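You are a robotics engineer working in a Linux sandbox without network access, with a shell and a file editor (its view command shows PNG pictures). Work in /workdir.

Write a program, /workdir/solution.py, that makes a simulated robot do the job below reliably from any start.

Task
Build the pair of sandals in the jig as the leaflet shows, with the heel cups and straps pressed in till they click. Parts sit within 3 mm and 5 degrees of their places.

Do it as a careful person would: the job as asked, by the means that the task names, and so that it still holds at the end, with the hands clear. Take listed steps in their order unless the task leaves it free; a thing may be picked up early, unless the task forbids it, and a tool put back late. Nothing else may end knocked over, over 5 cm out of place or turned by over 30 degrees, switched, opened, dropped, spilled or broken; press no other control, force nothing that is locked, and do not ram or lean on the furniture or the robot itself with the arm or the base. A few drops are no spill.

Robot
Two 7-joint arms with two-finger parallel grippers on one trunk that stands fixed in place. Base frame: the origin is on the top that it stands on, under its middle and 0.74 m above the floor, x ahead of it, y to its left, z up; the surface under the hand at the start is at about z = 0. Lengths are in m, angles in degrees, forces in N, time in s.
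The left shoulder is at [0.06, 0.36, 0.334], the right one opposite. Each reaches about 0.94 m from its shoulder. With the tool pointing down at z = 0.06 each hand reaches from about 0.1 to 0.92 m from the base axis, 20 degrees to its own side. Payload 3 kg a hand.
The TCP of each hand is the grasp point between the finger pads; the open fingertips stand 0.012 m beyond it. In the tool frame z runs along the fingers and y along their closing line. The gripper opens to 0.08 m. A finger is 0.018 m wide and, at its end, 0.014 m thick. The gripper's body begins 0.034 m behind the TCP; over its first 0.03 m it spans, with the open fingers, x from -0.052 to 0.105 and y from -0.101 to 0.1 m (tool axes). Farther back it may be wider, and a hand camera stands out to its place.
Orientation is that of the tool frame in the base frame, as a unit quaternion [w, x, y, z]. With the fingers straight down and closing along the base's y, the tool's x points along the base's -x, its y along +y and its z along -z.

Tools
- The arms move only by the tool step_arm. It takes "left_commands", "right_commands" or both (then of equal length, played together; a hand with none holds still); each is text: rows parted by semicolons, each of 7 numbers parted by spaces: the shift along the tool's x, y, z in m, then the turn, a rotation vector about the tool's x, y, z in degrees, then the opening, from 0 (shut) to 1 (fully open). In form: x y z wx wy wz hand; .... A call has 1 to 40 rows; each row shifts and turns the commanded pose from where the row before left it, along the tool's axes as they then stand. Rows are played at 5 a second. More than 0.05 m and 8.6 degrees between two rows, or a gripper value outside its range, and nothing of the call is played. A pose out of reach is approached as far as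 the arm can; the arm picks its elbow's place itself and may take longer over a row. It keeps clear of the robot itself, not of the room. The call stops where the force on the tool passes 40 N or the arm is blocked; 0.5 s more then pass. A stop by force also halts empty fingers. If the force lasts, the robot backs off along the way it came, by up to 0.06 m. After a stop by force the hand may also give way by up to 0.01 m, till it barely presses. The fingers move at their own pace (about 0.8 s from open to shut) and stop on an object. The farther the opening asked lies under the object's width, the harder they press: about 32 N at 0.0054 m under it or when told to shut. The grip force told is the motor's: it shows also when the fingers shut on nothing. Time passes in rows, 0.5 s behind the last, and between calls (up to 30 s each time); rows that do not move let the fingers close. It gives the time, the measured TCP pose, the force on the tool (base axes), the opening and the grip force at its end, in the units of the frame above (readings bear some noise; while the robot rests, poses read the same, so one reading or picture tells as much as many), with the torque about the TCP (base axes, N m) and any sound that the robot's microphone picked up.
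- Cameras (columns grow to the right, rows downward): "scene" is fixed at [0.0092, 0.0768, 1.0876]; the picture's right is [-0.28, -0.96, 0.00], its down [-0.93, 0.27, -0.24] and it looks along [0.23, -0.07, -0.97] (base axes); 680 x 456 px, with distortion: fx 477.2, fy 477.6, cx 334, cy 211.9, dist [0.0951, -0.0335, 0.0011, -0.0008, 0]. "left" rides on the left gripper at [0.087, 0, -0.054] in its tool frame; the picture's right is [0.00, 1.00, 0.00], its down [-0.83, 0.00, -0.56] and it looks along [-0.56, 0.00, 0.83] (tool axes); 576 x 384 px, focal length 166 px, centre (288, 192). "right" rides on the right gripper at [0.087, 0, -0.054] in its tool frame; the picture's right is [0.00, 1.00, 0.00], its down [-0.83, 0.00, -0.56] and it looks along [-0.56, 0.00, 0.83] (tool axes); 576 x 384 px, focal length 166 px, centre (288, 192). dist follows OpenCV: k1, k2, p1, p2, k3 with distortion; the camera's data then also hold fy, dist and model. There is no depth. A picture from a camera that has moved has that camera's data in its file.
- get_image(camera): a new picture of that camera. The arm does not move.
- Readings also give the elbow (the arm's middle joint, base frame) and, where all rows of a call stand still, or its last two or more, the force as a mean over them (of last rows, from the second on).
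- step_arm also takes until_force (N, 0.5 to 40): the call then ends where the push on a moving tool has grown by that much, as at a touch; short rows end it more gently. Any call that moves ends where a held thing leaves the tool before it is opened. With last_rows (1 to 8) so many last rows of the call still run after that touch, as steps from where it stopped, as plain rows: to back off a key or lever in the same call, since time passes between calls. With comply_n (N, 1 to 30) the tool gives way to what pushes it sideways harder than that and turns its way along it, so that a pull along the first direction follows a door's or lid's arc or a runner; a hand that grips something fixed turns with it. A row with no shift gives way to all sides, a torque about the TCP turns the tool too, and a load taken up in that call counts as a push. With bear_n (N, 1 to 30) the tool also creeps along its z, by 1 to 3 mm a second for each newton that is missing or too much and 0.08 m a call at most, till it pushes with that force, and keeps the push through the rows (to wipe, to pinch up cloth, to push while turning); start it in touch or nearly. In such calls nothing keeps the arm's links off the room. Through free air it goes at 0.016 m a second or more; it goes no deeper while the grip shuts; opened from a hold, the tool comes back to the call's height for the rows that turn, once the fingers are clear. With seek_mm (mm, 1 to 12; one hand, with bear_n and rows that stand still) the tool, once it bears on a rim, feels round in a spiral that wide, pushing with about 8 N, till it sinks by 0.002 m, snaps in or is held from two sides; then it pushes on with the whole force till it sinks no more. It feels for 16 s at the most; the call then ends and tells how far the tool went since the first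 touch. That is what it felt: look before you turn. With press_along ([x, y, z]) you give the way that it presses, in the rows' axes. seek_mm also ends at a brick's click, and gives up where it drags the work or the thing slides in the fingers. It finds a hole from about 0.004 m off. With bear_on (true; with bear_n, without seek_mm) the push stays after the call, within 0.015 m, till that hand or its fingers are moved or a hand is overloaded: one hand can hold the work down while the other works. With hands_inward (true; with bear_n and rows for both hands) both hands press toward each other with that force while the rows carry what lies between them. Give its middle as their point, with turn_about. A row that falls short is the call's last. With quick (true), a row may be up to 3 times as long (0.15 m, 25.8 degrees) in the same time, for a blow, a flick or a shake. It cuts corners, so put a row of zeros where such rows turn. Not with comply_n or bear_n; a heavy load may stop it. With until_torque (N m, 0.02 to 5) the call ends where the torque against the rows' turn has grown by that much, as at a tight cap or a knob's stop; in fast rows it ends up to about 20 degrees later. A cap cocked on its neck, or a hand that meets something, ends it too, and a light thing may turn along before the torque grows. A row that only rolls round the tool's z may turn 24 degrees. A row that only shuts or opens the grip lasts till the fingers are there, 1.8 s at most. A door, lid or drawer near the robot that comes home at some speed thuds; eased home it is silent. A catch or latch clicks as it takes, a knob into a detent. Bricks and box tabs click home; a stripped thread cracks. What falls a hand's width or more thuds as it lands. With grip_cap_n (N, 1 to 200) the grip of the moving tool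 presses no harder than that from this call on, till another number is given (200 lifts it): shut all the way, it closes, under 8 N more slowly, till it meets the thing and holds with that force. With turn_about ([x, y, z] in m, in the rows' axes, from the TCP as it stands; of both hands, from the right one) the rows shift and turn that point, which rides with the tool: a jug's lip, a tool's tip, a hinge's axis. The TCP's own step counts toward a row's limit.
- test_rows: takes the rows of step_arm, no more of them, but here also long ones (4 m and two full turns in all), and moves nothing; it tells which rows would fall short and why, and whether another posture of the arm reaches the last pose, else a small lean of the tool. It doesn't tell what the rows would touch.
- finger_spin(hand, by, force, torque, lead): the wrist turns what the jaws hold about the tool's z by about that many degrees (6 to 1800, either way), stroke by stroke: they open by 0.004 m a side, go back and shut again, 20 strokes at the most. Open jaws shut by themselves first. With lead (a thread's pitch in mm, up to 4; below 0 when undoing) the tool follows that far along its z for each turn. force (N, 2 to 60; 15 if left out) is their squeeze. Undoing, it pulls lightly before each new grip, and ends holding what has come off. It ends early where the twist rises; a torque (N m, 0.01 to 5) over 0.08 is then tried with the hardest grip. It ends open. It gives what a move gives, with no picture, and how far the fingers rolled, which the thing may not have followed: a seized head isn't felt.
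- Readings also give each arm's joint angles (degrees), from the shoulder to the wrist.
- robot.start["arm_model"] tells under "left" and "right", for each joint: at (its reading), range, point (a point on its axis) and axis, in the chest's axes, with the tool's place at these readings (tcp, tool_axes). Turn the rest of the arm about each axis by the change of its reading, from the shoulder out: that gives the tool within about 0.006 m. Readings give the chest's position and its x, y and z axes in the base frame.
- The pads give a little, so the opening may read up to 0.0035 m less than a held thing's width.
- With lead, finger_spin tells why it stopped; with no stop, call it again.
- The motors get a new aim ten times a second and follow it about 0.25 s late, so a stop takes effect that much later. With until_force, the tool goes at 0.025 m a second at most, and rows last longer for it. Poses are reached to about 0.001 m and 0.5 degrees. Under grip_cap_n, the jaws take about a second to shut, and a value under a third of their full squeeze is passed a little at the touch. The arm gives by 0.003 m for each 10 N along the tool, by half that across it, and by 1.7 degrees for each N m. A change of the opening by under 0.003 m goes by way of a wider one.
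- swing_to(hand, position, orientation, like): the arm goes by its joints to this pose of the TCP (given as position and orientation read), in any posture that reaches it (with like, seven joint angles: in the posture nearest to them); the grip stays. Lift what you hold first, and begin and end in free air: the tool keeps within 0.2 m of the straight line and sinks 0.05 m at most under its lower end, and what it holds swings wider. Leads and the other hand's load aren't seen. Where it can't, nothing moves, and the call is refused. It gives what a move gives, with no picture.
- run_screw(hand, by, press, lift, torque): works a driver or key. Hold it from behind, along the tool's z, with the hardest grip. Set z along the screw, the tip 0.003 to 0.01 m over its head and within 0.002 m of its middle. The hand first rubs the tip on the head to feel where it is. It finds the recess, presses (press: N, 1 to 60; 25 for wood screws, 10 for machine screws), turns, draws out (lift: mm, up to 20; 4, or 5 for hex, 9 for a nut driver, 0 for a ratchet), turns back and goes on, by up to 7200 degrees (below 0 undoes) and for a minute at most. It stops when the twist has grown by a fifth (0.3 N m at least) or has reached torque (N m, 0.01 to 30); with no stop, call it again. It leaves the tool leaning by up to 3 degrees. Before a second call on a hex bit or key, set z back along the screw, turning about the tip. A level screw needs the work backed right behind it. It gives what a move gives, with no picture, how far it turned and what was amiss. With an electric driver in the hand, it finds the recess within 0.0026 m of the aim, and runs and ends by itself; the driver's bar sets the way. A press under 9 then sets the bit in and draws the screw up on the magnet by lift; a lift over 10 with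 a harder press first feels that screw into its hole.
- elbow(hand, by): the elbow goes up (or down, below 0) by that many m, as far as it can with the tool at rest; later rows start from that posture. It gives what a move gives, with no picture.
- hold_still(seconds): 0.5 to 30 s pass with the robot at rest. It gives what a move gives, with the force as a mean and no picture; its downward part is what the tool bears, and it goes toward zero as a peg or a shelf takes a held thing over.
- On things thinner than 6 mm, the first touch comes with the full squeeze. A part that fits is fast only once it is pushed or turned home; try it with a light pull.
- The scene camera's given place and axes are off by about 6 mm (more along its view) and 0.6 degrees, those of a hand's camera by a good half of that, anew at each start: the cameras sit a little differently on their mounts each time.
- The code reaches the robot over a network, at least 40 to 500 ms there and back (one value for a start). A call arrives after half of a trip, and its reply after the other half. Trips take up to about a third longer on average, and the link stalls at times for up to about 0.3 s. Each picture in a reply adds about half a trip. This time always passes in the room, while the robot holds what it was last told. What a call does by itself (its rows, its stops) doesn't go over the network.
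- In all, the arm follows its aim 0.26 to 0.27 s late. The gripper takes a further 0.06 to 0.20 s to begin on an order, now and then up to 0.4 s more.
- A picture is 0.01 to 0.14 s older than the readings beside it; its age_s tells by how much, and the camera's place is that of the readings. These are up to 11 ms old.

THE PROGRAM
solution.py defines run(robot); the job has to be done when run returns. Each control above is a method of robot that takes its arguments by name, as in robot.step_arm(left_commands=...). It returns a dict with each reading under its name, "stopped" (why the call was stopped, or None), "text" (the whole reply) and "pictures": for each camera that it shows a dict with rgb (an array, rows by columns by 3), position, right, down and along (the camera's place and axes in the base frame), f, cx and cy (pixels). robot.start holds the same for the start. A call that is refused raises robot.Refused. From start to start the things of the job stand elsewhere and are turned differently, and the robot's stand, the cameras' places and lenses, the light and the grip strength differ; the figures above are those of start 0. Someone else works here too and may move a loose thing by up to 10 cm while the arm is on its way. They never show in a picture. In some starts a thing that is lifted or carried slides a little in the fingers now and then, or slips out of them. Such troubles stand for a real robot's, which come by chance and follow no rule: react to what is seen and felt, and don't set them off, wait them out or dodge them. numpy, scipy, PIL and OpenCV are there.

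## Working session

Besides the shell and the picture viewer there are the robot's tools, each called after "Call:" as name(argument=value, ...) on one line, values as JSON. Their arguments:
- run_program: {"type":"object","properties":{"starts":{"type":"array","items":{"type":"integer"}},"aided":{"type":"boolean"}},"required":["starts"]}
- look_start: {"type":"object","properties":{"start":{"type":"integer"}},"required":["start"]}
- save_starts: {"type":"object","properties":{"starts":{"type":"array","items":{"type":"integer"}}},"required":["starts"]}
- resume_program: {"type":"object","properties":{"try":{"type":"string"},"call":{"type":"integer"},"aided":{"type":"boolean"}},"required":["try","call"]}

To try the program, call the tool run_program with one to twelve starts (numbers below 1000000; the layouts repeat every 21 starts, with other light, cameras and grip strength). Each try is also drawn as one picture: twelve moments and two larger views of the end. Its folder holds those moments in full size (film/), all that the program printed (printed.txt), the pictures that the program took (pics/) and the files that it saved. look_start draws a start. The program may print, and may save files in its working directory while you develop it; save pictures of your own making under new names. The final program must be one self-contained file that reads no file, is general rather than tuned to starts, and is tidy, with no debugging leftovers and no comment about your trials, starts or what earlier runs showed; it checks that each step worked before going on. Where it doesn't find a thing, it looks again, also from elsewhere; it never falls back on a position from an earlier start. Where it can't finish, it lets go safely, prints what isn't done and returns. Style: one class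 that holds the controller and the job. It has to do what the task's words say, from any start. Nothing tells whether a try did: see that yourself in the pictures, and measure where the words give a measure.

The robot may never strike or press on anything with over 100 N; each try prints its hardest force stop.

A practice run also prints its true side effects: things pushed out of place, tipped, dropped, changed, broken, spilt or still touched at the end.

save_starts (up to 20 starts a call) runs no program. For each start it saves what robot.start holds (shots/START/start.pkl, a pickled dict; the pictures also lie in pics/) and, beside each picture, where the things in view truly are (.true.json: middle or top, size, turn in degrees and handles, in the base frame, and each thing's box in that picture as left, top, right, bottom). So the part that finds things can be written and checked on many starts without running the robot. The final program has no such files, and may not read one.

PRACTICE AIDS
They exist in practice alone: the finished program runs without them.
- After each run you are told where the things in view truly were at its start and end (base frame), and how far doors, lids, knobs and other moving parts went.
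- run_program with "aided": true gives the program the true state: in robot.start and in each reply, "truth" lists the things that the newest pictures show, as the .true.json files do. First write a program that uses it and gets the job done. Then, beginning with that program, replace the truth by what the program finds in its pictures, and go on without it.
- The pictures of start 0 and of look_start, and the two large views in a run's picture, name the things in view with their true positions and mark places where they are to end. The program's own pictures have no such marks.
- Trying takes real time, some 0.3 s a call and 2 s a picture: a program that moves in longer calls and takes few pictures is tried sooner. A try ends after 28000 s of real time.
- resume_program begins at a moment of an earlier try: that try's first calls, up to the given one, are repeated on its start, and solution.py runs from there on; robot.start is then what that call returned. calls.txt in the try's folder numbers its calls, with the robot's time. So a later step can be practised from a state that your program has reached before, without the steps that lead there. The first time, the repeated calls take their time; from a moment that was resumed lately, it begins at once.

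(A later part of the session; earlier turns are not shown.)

```bash
cd /workdir && ls -la . src dev runs && cat src/00_head.py
```

```text
.:
total 52
drwxr-xr-x  9 agent agent  4096 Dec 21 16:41 .
drwxr-xr-x 22 root  root   4096 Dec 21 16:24 ..
drwxr-xr-x  2 agent agent  4096 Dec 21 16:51 dev
drwxr-xr-x  2 agent agent  4096 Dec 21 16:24 pics
drwxr-xr-x  7 agent agent  4096 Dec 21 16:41 runs
drwxr-xr-x 22 agent agent  4096 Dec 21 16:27 shots
-rw-r--r--  1 agent agent 15471 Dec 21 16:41 solution.py
drwxr-xr-x  2 agent agent  4096 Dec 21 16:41 src
drwxr-xr-x  3 agent agent  4096 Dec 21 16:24 start0
drwxr-xr-x  2 agent agent  4096 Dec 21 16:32 v

dev:
total 116
drwxr-xr-x 2 agent agent  4096 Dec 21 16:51 .
drwxr-xr-x 9 agent agent  4096 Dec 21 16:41 ..
-rw-r--r-- 1 agent agent  3166 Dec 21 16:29 base.py
-rw-r--r-- 1 agent agent   176 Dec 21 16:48 cal1r.npy
-rw-r--r-- 1 agent agent   721 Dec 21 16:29 e1.py
-rw-r--r-- 1 agent agent  1429 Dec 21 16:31 e2.py
-rw-r--r-- 1 agent agent  2558 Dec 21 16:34 e3.py
-rw-r--r-- 1 agent agent  7092 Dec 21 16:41 e4.py
-rw-r--r-- 1 agent agent  1279 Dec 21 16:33 geo.py
-rw-r--r-- 1 agent agent  1094 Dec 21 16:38 k1.py
-rw-r--r-- 1 agent agent  3880 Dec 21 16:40 kin.py
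-rw-r--r-- 1 agent agent   772 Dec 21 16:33 m1.py
-rw-r--r-- 1 agent agent  2952 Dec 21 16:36 m2.py
-rw-r--r-- 1 agent agent  3088 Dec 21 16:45 m2b.py
-rw-r--r-- 1 agent agent  1078 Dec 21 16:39 m3.py
-rw-r--r-- 1 agent agent  1331 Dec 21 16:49 m4.py
-rw-r--r-- 1 agent agent  2838 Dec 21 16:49 m5.py
-rw-r--r-- 1 agent agent  3256 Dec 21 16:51 m6.py
-rw-r--r-- 1 agent agent   977 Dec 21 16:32 mont.py
-rw-r--r-- 1 agent agent 34378 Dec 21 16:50 outl.npz

runs:
total 28
drwxr-xr-x 7 agent agent 4096 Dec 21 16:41 .
drwxr-xr-x 9 agent agent 4096 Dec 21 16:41 ..
drwxr-xr-x 3 agent agent 4096 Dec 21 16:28 002_start1
drwxr-xr-x 4 agent agent 4096 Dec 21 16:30 003_start1
drwxr-xr-x 4 agent agent 4096 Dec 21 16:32 004_start1
drwxr-xr-x 4 agent agent 4096 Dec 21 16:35 005_start1
drwxr-xr-x 4 agent agent 4096 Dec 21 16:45 006_start1

src:
total 20
drwxr-xr-x 2 agent agent 4096 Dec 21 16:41 .
drwxr-xr-x 9 agent agent 4096 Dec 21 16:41 ..
-rw-r--r-- 1 agent agent 8379 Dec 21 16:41 00_head.py
"""Builds the pair of child's sandals in the jig, step by step as the leaflet shows."""
import math
from types import SimpleNamespace

import cv2
import numpy as np
from scipy import ndimage
from scipy.spatial import cKDTree
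from scipy.spatial.transform import Rotation

inv = np.linalg.inv
norm = np.linalg.norm
HANDS = ('left', 'right')
OTHER = {'left': 'right', 'right': 'left'}
SIDE = {'left': 1, 'right': -1}


# ---------------------------------------------------------------- poses (4 x 4 matrices)

def shift(x=0.0, y=0.0, z=0.0):
    pose = np.eye(4)
    pose[:3, 3] = x, y, z
    return pose


def turn(axis, degrees):
    pose = np.eye(4)
    pose[:3, :3] = Rotation.from_euler(axis, degrees, degrees=True).as_matrix()
    return pose


def nudge(vector):
    """The pose of a shift and a rotation vector."""
    pose = shift(*vector[:3])
    pose[:3, :3] = Rotation.from_rotvec(vector[3:6]).as_matrix()
    return pose


def vector_of(pose):
    return np.r_[pose[:3, 3], Rotation.from_matrix(pose[:3, :3]).as_rotvec()]


def gap(a, b):
    """Distance and angle (degrees) between two poses."""
    step = vector_of(inv(a) @ b)
    return norm(step[:3]), math.degrees(norm(step[3:]))


def apply(pose, points):
    return points @ np.swapaxes(pose[..., :3, :3], -1, -2) + pose[..., None, :3, 3]


def box_distance(points, boxes):
    """Signed distance of points from the nearest of some boxes (low corner, high corner)."""
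    x, y, z = np.ascontiguousarray(np.moveaxis(points, -1, 0), np.float32)
    nearest = np.full(x.shape, np.inf, np.float32)
    for low, high in np.asarray(boxes, np.float32):
        dx, dy, dz = (np.maximum(low[i] - v, v - high[i]) for i, v in enumerate((x, y, z)))
        outside = np.sqrt(np.maximum(dx, 0) ** 2 + np.maximum(dy, 0) ** 2 + np.maximum(dz, 0) ** 2)
        nearest = np.minimum(nearest, outside + np.minimum(np.maximum(np.maximum(dx, dy), dz), 0))
    return nearest


def box_edges(low, high, spacing):
    """Points along the twelve edges of a box."""
    axes = [np.linspace(a, b, max(2, round((b - a) / spacing) + 1)) for a, b in zip(low, high)]
    grid = np.stack(np.meshgrid(*axes, indexing='ij'), -1).reshape(-1, 3)
    return grid[(np.isclose(grid, low) | np.isclose(grid, high)).sum(1) >= 2]


# ---------------------------------------------------------------- the arms (the left one mirrors the right)

DOWN = np.diag([-1.0, 1.0, -1.0, 1.0])
MIRROR = np.diag([1.0, -1.0, 1.0, 1.0])
SHOULDER = shift(.06, -.36, .334)
FLANGE = shift(z=.207) @ turn('z', 180)
LINKS = [turn('x', twist) @ shift(a, 0, d) for a, d, twist in
         ((0, 0, 0), (0, 0, -90), (0, .316, 90), (.0825, 0, 90), (-.0825, .384, -90), (0, 0, 90), (.088, 0, 90))]
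LIMITS = np.array([[-164, 164], [-99, 99], [-164, 164], [6, 174], [-164, 164], [-33, 179], [-209, 119]], float)
READY = np.array([0, -25, 0, 150, 0, 55, 0], float)
BALLS = [np.array(balls) for balls in (      # x, y, z, radius of the spheres that fill each link
    [(0, 0, -.17, .059), (0, 0, -.125, .058), (0, -.02, -.07, .058), (0, -.035, 0, .058), (0, -.072, 0, .055)],
    [(0, 0, .035, .058), (0, 0, .072, .055), (0, -.07, .025, .058), (0, -.12, 0, .058), (0, -.165, 0, .057)],
    [(0, 0, -.105, .057), (.01, .005, -.06, .055), (.05, .03, -.025, .054), (.0825, .025, 0, .054),
     (.0825, .06, 0, .052)],
    [(0, 0, .025, .054), (0, 0, .06, .052), (-.04, .03, .03, .054), (-.0825, .06, 0, .055), (-.0825, .1, 0, .056)],
    [(0, 0, -.225, .056), (0, .04, -.18, .046), (0, .075, -.14, .034), (0, .085, -.1, .032), (0, .09, -.055, .036),
     (0, .078, 0, .05), (0, .035, 0, .05)],
    [(0, 0, .005, .049), (.045, 0, .005, .045), (.088, .035, 0, .046), (.088, -.012, 0, .046)],
    [(0, 0, .068, .046), (0, .045, .08, .028), (0, .068, .083, .022)])]
RADII = np.concatenate([balls[:, 3] for balls in BALLS])
LINK_OF = np.concatenate([[i] * len(balls) for i, balls in enumerate(BALLS)])
FEET = np.array([(.06 + x, .36 * side + y, z, r) for side in (1, -1) for x, y, z, r in
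                 ((0, 0, .01, .073), (0, 0, .06, .067), (0, 0, .11, .062), (-.01, .06, 0, .035),
                  (-.01, -.06, 0, .035), (-.07, 0, .04, .085))])
MAST = np.array([(0, 0, z, .03) for z in np.arange(.2, 1.0, .04)] + [(0, 0, 1.0, .12)]
                + [(.005, 0, z, .055) for z in (.01, .05, .09, .13)] + [(.04, 0, .13, .035)])
PALM = [((-.032, -.102, -.105), (.032, .102, -.034)), ((-.052, -.014, -.066), (-.03, .014, -.038)),
        ((.072, -.015, -.078), (.107, .015, -.040)), ((.03, -.006, -.095), (.08, .006, -.06)),
        ((-.012, -.1, -.125), (.012, .1, -.105))]
FINGER = [((-.009, 0, -.008), (.009, .014, .012)), ((-.01, .002, -.02), (.01, .02, -.008)),
          ((-.0105, .004, -.036), (.0105, .026, -.02))]


def link(i, angle):
    pose = np.zeros(np.shape(angle) + (4, 4))
    pose[..., 0, 0] = pose[..., 1, 1] = np.cos(angle)
    pose[..., 1, 0] = np.sin(angle)
    pose[..., 0, 1] = -np.sin(angle)
    pose[..., 2, 2] = pose[..., 3, 3] = 1
    return LINKS[i] @ pose


def forward(hand, joints):
    """The tool's pose and the middles of the links' spheres at these joint readings."""
    angles = np.radians(np.asarray(joints, float) * [1, 1, 1, -1, 1, -1, 1] + [0, 0, 0, 0, 0, 180, 0])
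    pose, middles = SHOULDER if hand == 'right' else MIRROR @ SHOULDER, []
    for i, balls in enumerate(BALLS):
        pose = pose @ link(i, angles[..., i])
        middles.append(apply(pose, balls[:, :3]))
    return pose @ (FLANGE if hand == 'right' else FLANGE @ MIRROR), np.concatenate(middles, -2)


def inverse(hand, tools, last=np.arange(-205, 116, 8)):
    """All postures for some tool poses, for given readings of the last joint: (index of the pose, readings)."""
    tools = np.reshape(tools, (-1, 4, 4))
    if hand == 'left':
        tools = MIRROR @ tools @ MIRROR
    q7 = np.radians(last)
    wrist = ((inv(SHOULDER) @ tools @ inv(FLANGE))[:, None] @ inv(link(6, q7))).reshape(-1, 4, 4)
    index, q7 = np.repeat(np.arange(len(tools)), len(q7)), np.tile(q7, len(tools))
    back = -np.einsum('nji,nj->ni', wrist[:, :3, :3], wrist[:, :3, 3])
    upper, lower = math.hypot(.0825, .316), math.hypot(.0825, .384)
    upper_at, lower_at = math.atan2(-.316, -.0825), math.atan2(.384, -.0825)
    bend = (upper ** 2 + lower ** 2 - (back ** 2).sum(1)) / (2 * upper * lower)
    q4 = (upper_at - lower_at + np.arccos(np.clip(bend, -1, 1)) + np.pi) % (2 * np.pi) - np.pi
    across, along = upper * np.cos(upper_at - q4) + .0825, upper * np.sin(upper_at - q4) - .384
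    lean = along / np.maximum(np.hypot(back[:, 0], back[:, 1]), 1e-9)
    k = np.flatnonzero((np.abs(bend) < 1) & (np.abs(lean) < 1))
    branch, k = np.repeat([1, -1], len(k)), np.tile(k, 2)
    q6 = (np.arctan2(back[k, 0], back[k, 1]) + branch * np.arccos(lean[k]) + 1) % (2 * np.pi) - 1
    sixth = link(5, q6)[:, :3, :3]
    seen = np.einsum('nij,nj->ni', sixth, back[k])
    q5 = (np.arctan2(0, across[k]) - np.arctan2(seen[:, 1], seen[:, 0]) + np.pi) % (2 * np.pi) - np.pi
    third = wrist[k, :3, :3] @ np.swapaxes(link(3, q4[k])[:, :3, :3] @ link(4, q5)[:, :3, :3] @ sixth, 1, 2)
    joints = np.degrees(np.vstack([np.stack([
        np.arctan2(sign * third[:, 1, 2], sign * third[:, 0, 2]), sign * np.arccos(np.clip(third[:, 2, 2], -1, 1)),
        np.arctan2(sign * third[:, 2, 1], -sign * third[:, 2, 0]), -q4[k], q5, np.pi - q6, q7[k]], 1)
        for sign in (1, -1)]))
    allowed = ((joints > LIMITS[:, 0] + .7) & (joints < LIMITS[:, 1] - .7)).all(1)
    return np.tile(index[k], 2)[allowed], joints[allowed]


def finger_boxes(opening):
    boxes = np.array(FINGER) + [0, opening / 2, 0]
    return np.concatenate([boxes, np.sort(boxes * [1, -1, 1], 1)])


def hand_boxes(opening):
    return np.concatenate([PALM, finger_boxes(opening)])


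PALM_POINTS = np.vstack([box_edges(*box, .02) for box in PALM[:3]])
FINGER_POINTS = np.vstack([box_edges(*box, .009) for box in FINGER])


def hand_points(opening):
    finger = FINGER_POINTS + [0, opening / 2, 0]
    return np.vstack([PALM_POINTS, finger, finger * [1, -1, 1]])


def ball_gaps(middles, radii, others, other_radii):
    """The least distance between two sets of spheres, for many postures."""
    square = ((middles ** 2).sum(-1)[..., :, None] + (others ** 2).sum(-1)[..., None, :]
              - 2 * middles @ np.swapaxes(others, -1, -2))
    return (np.sqrt(np.maximum(square, 0)) - radii[:, None] - other_radii).min((-1, -2))
```

```bash
cd /workdir && cat dev/e4.py && cat dev/geo.py && cat dev/base.py && cat dev/mont.py
```

```text
import pickle
class Job:
    def __init__(self, robot):
        self.robot = robot
        self.state = dict(robot.start)
        self.rng = np.random.default_rng(0)
        self.jig = shift(.367, -.01, 0)
        self.aim = {h: self.tool(h) for h in HANDS}
    def tool(self, hand):
        w, x, y, z = self.state[hand + '_orientation']
        pose = shift(*self.state[hand + '_position'])
        pose[:3, :3] = Rotation.from_quat([x, y, z, w]).as_matrix()
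        return pose
    def joints(self, hand): return np.array(self.state[hand + '_joint angles'], float)
    def room(self, points):
        p = apply(inv(self.jig), points)
        d = box_distance(p, [((-1, -2, -1), (1, 2, .062)), ((.37, -2, -1), (1, 2, 2)), ((-1, -2, -1), (1, -.62, 2)), ((-1, .75, -1), (1, 2, .3))])
        leaf = np.maximum(np.maximum((.165 + .36 * p[..., 2] - p[..., 0]) * .94, p[..., 2] - .27), np.abs(p[..., 1]) - .38)
        return np.minimum(d, leaf)
    def clear(self, hand, joints):
        tool, mid = forward(hand, joints)
        otool, omid = forward(OTHER[hand], self.joints(OTHER[hand]))
        fixed = np.vstack([FEET, MAST, np.c_[omid, RADII]])
        far, near = LINK_OF >= 4, LINK_OF <= 1
        c = ball_gaps(mid[:, LINK_OF >= 2], RADII[LINK_OF >= 2], fixed[:, :3], fixed[:, 3])
        c = np.minimum(c, ball_gaps(mid[:, far], RADII[far], mid[:, near], RADII[near]))
        boxes = hand_boxes(.08); back = inv(tool)
        c = np.minimum(c, (box_distance(apply(back, fixed[:, :3]), boxes) - fixed[:, 3]).min(1))
        c = np.minimum(c, (box_distance(apply(back, mid[:, LINK_OF <= 3]), boxes) - RADII[LINK_OF <= 3]).min(1))
        c = np.minimum(c, (self.room(mid[:, LINK_OF >= 1]) - RADII[LINK_OF >= 1]).min(1))
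        pts = apply(tool, hand_points(.08))
        c = np.minimum(c, self.room(pts).min(1))
        c = np.minimum(c, box_distance(apply(inv(otool), pts), boxes).min(1))
        return c
    def free(self, hand, a, b, need):
        n = int(np.abs(b - a).max() / 3) + 2
        return self.clear(hand, np.linspace(a, b, n)).min() >= need
    def travel(self, hand, goal):
        a = self.joints(hand)
        need = min(.012, self.clear(hand, np.array([a, goal])).min() - .002)
        path = None
        if self.free(hand, a, goal, need): path = [goal]
        else:
            for k in range(300):
                via = np.clip(a + (goal - a) * self.rng.uniform(.2, .8) + (READY - (a + goal) / 2) * self.rng.uniform(0, 1) + self.rng.normal(0, 5 + k / 6, 7), LIMITS[:, 0] + 3, LIMITS[:, 1] - 3)
                if self.free(hand, a, via, need) and self.free(hand, via, goal, need): path = [via, goal]; break
        if path is None: print('no path'); return False
        for q in path:
            a = self.joints(hand)
            n = int(np.abs(q - a).max() / 70) + 1
            for s in np.linspace(a, q, n + 1)[1:]:
                T = forward(hand, s)[0]; x, y, z, w = Rotation.from_matrix(T[:3, :3]).as_quat()
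                try:
                    t0 = self.state['time_s']
                    rep = self.robot.swing_to(hand=hand, position=T[:3, 3].tolist(), orientation=[w, x, y, z], like=s.tolist())
                except self.robot.Refused as e:
                    print('REFUSED', e, np.round(s, 1), self.clear(hand, s[None])); return False
                self.state.update(rep)
                print(hand, 'swing', rep['stopped'], np.round(s), 'dq', np.abs(self.joints(hand) - s).max().round(1), 'err', np.round((self.tool(hand) - T)[:3, 3] * 1e3, 1), round(gap(self.tool(hand), T)[1], 2), 'dt %.1f' % (rep['time_s'] - t0), 'clear %.3f' % self.clear(hand, s[None])[0])
        return True
    def reach(self, hand, tools):
        i, J = inverse(hand, tools)
        if not len(i): print('no ik'); return False
        c = self.clear(hand, J)
        cost = np.abs(J - self.joints(hand)).max(1) + .5 * np.abs(J - READY)[:, :6].max(1) + 3000 * np.maximum(.03 - c, 0)
        cost[c < .006] = np.inf
        k = cost.argmin()
        if not np.isfinite(cost[k]): print('no clear', c.max()); return False
        return self.travel(hand, J[k])
    def shot(self, cam, name):
        rep = self.robot.get_image(camera=cam)
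        with open('%s.pkl' % name, 'wb') as f: pickle.dump({'pic': rep['pictures'][cam], 'truth': rep.get('truth'), 'last': {k: v for k, v in self.state.items() if k != 'pictures'}}, f)
    def look(self, hand, target, az, el, dist, name, rolls=(0,), pitches=(0, -12, -25)):
        CAM = shift(.087, 0, -.054); CAM[:3, :3] = np.array([[0, 1, 0], [-.8266, 0, -.5628], [-.5628, 0, .8266]]).T
        u, _, vt = np.linalg.svd(CAM[:3, :3]); CAM[:3, :3] = u @ vt
        base = np.eye(4); base[:3, :3] = np.array([[0, 1, 0], [1, 0, 0], [0, 0, -1]]).T
        tools = [shift(*target) @ turn('z', az) @ turn('y', -(90 - el)) @ shift(z=dist) @ base @ turn('z', r) @ turn('x', p) @ inv(CAM) for r in rolls for p in pitches]
        if self.reach(hand, np.array(tools)): self.shot(hand, name)

def run(robot):
    j = Job(robot)
    for h in HANDS:
        j.state.update(robot.step_arm(**{h + '_commands': '0 0 -.03 0 0 0 1;0 0 -.03 0 0 0 1;.04 0 0 0 0 0 1;.04 0 0 0 0 0 1'}))
    j.travel('left', READY + [-30, 0, 0, 0, 0, 0, 0]); j.travel('right', READY)
    h = 'right'
    for k, (t, az, el) in enumerate([((.33, -.24, .02), 0, 90), ((.33, -.24, .02), 90, 80), ((.33, -.24, .02), -90, 80), ((.33, -.24, .02), 170, 80), ((.36, -.2, .02), 45, 55), ((.36, -.2, .02), -60, 55), ((.27, -.3, .02), 0, 85), ((.27, -.3, .02), 150, 70),
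                                     ((.36, -.01, .02), 0, 90), ((.36, -.01, .02), 90, 80), ((.36, -.01, .02), 170, 80), ((.36, -.01, .02), -80, 80), ((.36, -.06, .02), 80, 45), ((.38, -.06, .02), 0, 50)]):
        j.look(h, t, az, el, .15, 'cal%02d' % k)
    for nm, t in (('ins', (.181, -.099, .01)), ('cup', (.209, -.477, .03)), ('toe', (.191, -.347, .03))):
        for az in range(0, 360, 45):
            j.look(h, t, az, 50 if az else 85, .13 if az else .11, '%s%03d' % (nm, az), rolls=(0, 30, -30, 60, -60, 90, -90), pitches=(0, -15, -30))
    j.reach(h, shift(.35, -.3, .3) @ DOWN)
    for k, (x, z) in enumerate([(.45, .35), (.25, .45)]):
        j.reach(h, shift(x, -.25, z) @ turn('z', -90) @ turn('y', -56) @ DOWN); j.shot(h, 'room%d' % k)
    j.reach(h, shift(.36, -.2, .3) @ DOWN)
    j.reach('left', shift(.36, .0, .25) @ turn('z', -90) @ DOWN)
    j.reach(h, shift(.36, -.06, .30) @ turn('z', 90) @ turn('y', -56) @ DOWN); j.shot(h, 'fin0')
    j.reach(h, shift(.36, -.2, .3) @ DOWN)
    j.reach('left', shift(.36, .0, .25) @ turn('z', 90) @ DOWN)
    j.reach(h, shift(.36, -.075, .29) @ turn('z', 90) @ turn('y', -56) @ DOWN); j.shot(h, 'fin1')
    j.reach(h, shift(.36, -.2, .3) @ DOWN)
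    j.reach('left', shift(.36, .0, .25) @ DOWN)
    j.reach(h, shift(.34, -.12, .33) @ turn('z', 90) @ turn('y', -56) @ DOWN); j.shot(h, 'fin2')
    j.reach(h, shift(.36, -.2, .3) @ DOWN)
    j.reach('left', shift(.36, .35, .3) @ turn('z', 90) @ turn('y', -30) @ DOWN); j.shot('left', 'room2')
    j.reach(h, shift(.3, -.05, .3) @ turn('z', 170) @ turn('y', -45) @ DOWN); j.shot(h, 'room3')
import pickle, numpy as np, cv2
from scipy.spatial.transform import Rotation as Rot
class Cam:
    def __init__(s, pic, cal=np.zeros(6)):
        s.pic=pic; s.rgb=pic['rgb']; s.f=pic['f']; s.cx=pic['cx']; s.cy=pic['cy']
        s.R0=np.array([pic['right'],pic['down'],pic['along']],float).T
        u,_,vt=np.linalg.svd(s.R0); s.R0=u@vt
        s.p0=np.array(pic['position'],float); s.set(cal)
    def set(s,cal):
        s.R=s.R0@Rot.from_rotvec(cal[3:6]).as_matrix(); s.p=s.p0+s.R0@cal[:3]; return s
    def proj(s,P):
        c=(np.asarray(P)-s.p)@s.R
        return np.stack([s.cx-0.5+s.f*c[...,0]/c[...,2], s.cy-0.5+s.f*c[...,1]/c[...,2]],-1)
    def ray(s,uv):
        uv=np.asarray(uv,float)
        d=np.stack([(uv[...,0]-s.cx+0.5)/s.f,(uv[...,1]-s.cy+0.5)/s.f,np.ones(uv.shape[:-1])],-1)
        return d@s.R.T
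    def plane(s,uv,z):
        d=s.ray(uv); return s.p+d*((z-s.p[2])/d[...,2])[...,None]
    def ortho(s,x0,x1,y0,y1,z,res):
        xs=np.arange(x1,x0,-res); ys=np.arange(y1,y0,-res)
        P=np.stack(np.broadcast_arrays(xs[:,None],ys[None,:],z),-1)
        uv=s.proj(P).astype(np.float32)
        return cv2.remap(s.rgb,uv[...,0],uv[...,1],cv2.INTER_CUBIC)
def load(f,cal=np.zeros(6)):
    d=pickle.load(open(f,'rb')); c=Cam(d['pic'],cal); c.d=d; return c
import math, pickle
import numpy as np
import cv2
from scipy.spatial.transform import Rotation as Rot

DOWN = np.array([[-1., 0, 0], [0, 1, 0], [0, 0, -1]])
def rz(a): return Rot.from_euler('z', a, degrees=True).as_matrix()
def ry(a): return Rot.from_euler('y', a, degrees=True).as_matrix()
def rx(a): return Rot.from_euler('x', a, degrees=True).as_matrix()
def q2m(q): return Rot.from_quat([q[1], q[2], q[3], q[0]]).as_matrix()
def m2q(m):
    q = Rot.from_matrix(m).as_quat(); return [float(q[3]), float(q[0]), float(q[1]), float(q[2])]

class B:
    def __init__(s, robot):
        s.r = robot; s.last = dict(robot.start); s.n = 0
        s.op = {h: min(1.0, robot.start.get(h + '_grip_width', 0.08) / 0.08) for h in ('left', 'right')}
        s.truth = robot.start.get('truth')
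    def take(s, rep):
        s.last.update(rep)
        if rep.get('truth'): s.truth = rep['truth']
        return rep
    def pose(s, h): return np.array(s.last[h + '_position']), q2m(s.last[h + '_orientation'])
    def rows(s, p0, R0, way, step=0.04, turn=8.0):
        out = []
        for p1, R1, op in way:
            rv = Rot.from_matrix(R0.T @ R1).as_rotvec()
            n = max(1, math.ceil(np.linalg.norm(p1 - p0) / step), math.ceil(np.degrees(np.linalg.norm(rv)) / turn))
            d = (p1 - p0) / n
            for i in range(n):
                Ri = R0 @ Rot.from_rotvec(rv * i / n).as_matrix()
                out.append(list(Ri.T @ d) + list(np.degrees(rv) / n) + [op])
            p0, R0 = p1, R1
        return out
    def txt(s, rows): return ';'.join(' '.join('%.5f' % v for v in r) for r in rows)
    def go(s, h, p=None, R=None, op=None, step=0.04, turn=8.0, pad=0, **kw):
        p0, R0 = s.pose(h)
        p = p0 if p is None else np.array(p, float); R = R0 if R is None else R
        if op is not None: s.op[h] = op
        rows = s.rows(p0, R0, [(p, R, s.op[h])], step, turn) + [[0] * 6 + [s.op[h]]] * pad
        for i in range(0, len(rows), 40):
            rep = s.take(s.r.step_arm(**{h + '_commands': s.txt(rows[i:i + 40])}, **kw))
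            if rep['stopped']: print('STOP', rep['stopped']); break
        q, Q = s.pose(h)
        print(h, 'go', np.round(p, 4), 'err mm', np.round((q - p) * 1e3, 1), 'deg %.2f' % np.degrees(Rot.from_matrix(Q.T @ R).magnitude()),
              'F', rep[h + '_force'], 'T', rep[h + '_torque'], 'w', rep[h + '_grip_width'], rep[h + '_finger_force'], 'J', rep[h + '_joint angles'], 't', rep['time_s'], {k: v for k, v in rep.items() if 'sound' in k or 'hear' in k})
        return rep
    def shot(s, cam, name):
        rep = s.r.get_image(camera=cam)
        if rep.get('truth'): s.truth = rep['truth']
        pic = rep['pictures'][cam]
        with open('%s.pkl' % name, 'wb') as f: pickle.dump({'pic': pic, 'truth': rep.get('truth'), 'last': {k: v for k, v in s.last.items() if k != 'pictures'}}, f)
        return pic
    def thing(s, name, near=None):
        t = s.truth['things'] if isinstance(s.truth, dict) else s.truth
        t = [a for a in t if a['name'] == name]
        if near is not None: t.sort(key=lambda a: np.linalg.norm(np.array(a['centre'][:2]) - near[:2]))
        return t[0] if t else None
import sys,pickle,cv2,numpy as np
def load(f):
    if f.endswith('.pkl'): return pickle.load(open(f,'rb'))['pic']['rgb'][...,::-1].copy()
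    return cv2.imread(f)
def mont(fs,out,cols=2,scale=1.0,crop=None):
    ims=[]
    for f in fs:
        im=load(f)
        if crop: im=im[crop[1]:crop[3],crop[0]:crop[2]]
        im=cv2.resize(im,None,fx=scale,fy=scale,interpolation=cv2.INTER_CUBIC)
        cv2.putText(im,f.split('/')[-1][:-4],(4,16),0,0.55,(0,255,255),1)
        ims.append(im)
    H=max(i.shape[0] for i in ims);W=max(i.shape[1] for i in ims)
    ims=[cv2.copyMakeBorder(i,0,H-i.shape[0],0,W-i.shape[1],cv2.BORDER_CONSTANT) for i in ims]
    while len(ims)%cols: ims.append(np.zeros_like(ims[0]))
    cv2.imwrite(out,np.vstack([np.hstack(ims[i:i+cols]) for i in range(0,len(ims),cols)]))
if __name__=='__main__':
    a=sys.argv
    crop=None
    if a[4].startswith('c='): crop=[int(v) for v in a.pop(4)[2:].split(',')]
    mont(a[4:],a[1],int(a[2]),float(a[3]),crop)
```

```bash
cd /workdir && python3 dev/mont.py v/a.png 3 2 c=168,100,408,290 runs/006_start1/ins*.pkl runs/006_start1/cup*.pkl runs/006_start1/toe*.pkl; ls runs/006_start1; cat shots/8/pics/*scene.true.json | head -c 3000
```

```text
cal00.pkl
cal01.pkl
cal02.pkl
cal03.pkl
cal04.pkl
cal05.pkl
cal06.pkl
cal07.pkl
cal08.pkl
cal09.pkl
cal10.pkl
cal11.pkl
cal12.pkl
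cal13.pkl
calls.txt
cup000.pkl
cup090.pkl
cup135.pkl
cup180.pkl
cup270.pkl
film
film.png
fin0.pkl
fin1.pkl
fin2.pkl
ins090.pkl
ins135.pkl
ins180.pkl
ins225.pkl
ins270.pkl
ins315.pkl
pics
printed.txt
room0.pkl
room1.pkl
room2.pkl
room3.pkl
solution.py
toe000.pkl
toe090.pkl
toe135.pkl
toe180.pkl
toe225.pkl
toe270.pkl
{"time_s": 0.0, "things": [{"name": "left sandal outsole", "centre": [0.412, 0.365, 0.02], "size": [0.185, 0.079, 0.006], "yaw": 0.0, "tilt": 0, "foot_top_z": [0.017, 0.023], "box": [158, 100, 196, 182]}, {"name": "left sandal midsole", "centre": [0.412, 0.17, 0.022], "size": [0.185, 0.079, 0.009], "yaw": 0.0, "tilt": 0, "foot_top_z": [0.017, 0.026], "box": [249, 96, 285, 179]}, {"name": "left sandal footbed", "centre": [0.412, 0.268, 0.02], "size": [0.185, 0.079, 0.005], "yaw": 0.0, "tilt": 0, "foot_top_z": [0.017, 0.022], "box": [204, 98, 241, 181]}, {"name": "heel cushion", "centre": [0.252, 0.145, 0.021], "size": [0.026, 0.026, 0.008], "yaw": -90.0, "tilt": 0, "foot_top_z": [0.017, 0.026], "box": [274, 203, 287, 215]}, {"name": "right sandal outsole", "centre": [0.412, -0.385, 0.02], "size": [0.185, 0.079, 0.006], "yaw": 0.0, "tilt": 0, "foot_top_z": [0.017, 0.023], "box": [499, 88, 538, 170]}, {"name": "right sandal midsole", "centre": [0.412, -0.19, 0.022], "size": [0.185, 0.079, 0.009], "yaw": 0.0, "tilt": 0, "foot_top_z": [0.017, 0.026], "box": [412, 91, 449, 173]}, {"name": "right sandal footbed", "centre": [0.412, -0.288, 0.02], "size": [0.185, 0.079, 0.005], "yaw": 0.0, "tilt": 0, "foot_top_z": [0.017, 0.022], "box": [455, 90, 493, 172]}, {"name": "heel cushion", "centre": [0.252, -0.165, 0.021], "size": [0.026, 0.026, 0.008], "yaw": -90.0, "tilt": 0, "foot_top_z": [0.017, 0.026], "box": [419, 198, 431, 209]}, {"name": "heel cup", "centre": [0.169,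 -0.01, 0.025], "size": [0.04, 0.045, 0.05], "yaw": -167.0, "tilt": 0, "foot_top_z": [0.0, 0.05], "box": [344, 233, 368, 257]}, {"name": "instep strap", "centre": [0.174, 0.193, 0.01], "size": [0.02, 0.06, 0.06], "yaw": -74.0, "tilt": 90, "foot_top_z": [0.0, 0.02], "box": [241, 231, 273, 265]}, {"name": "toe strap", "centre": [0.243, 0.427, 0.023], "size": [0.02, 0.07, 0.046], "yaw": 93.0, "tilt": 0, "foot_top_z": [0.0, 0.047], "box": [136, 201, 151, 234]}, {"name": "heel cup", "centre": [0.188, -0.289, 0.025], "size": [0.04, 0.045, 0.05], "yaw": 19.0, "tilt": 0, "foot_top_z": [0.0, 0.05], "box": [471, 218, 500, 241]}, {"name": "instep strap", "centre": [0.189, -0.147, 0.03], "size": [0.02, 0.06, 0.06], "yaw": -130.0, "tilt": 1, "foot_top_z": [0.0, 0.06], "box": [406, 220, 431, 247]}, {"name": "toe strap", "centre": [0.242, -0.484, 0.023], "size": [0.02, 0.07, 0.046], "yaw": 118.0, "tilt": 0, "foot_top_z": [0.0, 0.047], "box": [563, 187, 592, 219]}, {"name": "sandal leaflet", "centre": [0.637, -0.01, 0.133], "size": [0.42, 0.193, 0.265], "yaw": -90.0, "tilt": 0, "foot_top_z": [0.0, 0.265], "box": [235, -33, 458, 86]}, {"name": "sandal jig", "centre": [0.367, -0.01, 0.03], "size": [0.21, 0.24, 0.041], "yaw": -90.0, "tilt": 0, "foot_top_z": [0.009, 0.05], "box": [301, 102, 402, 211]}]}
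```

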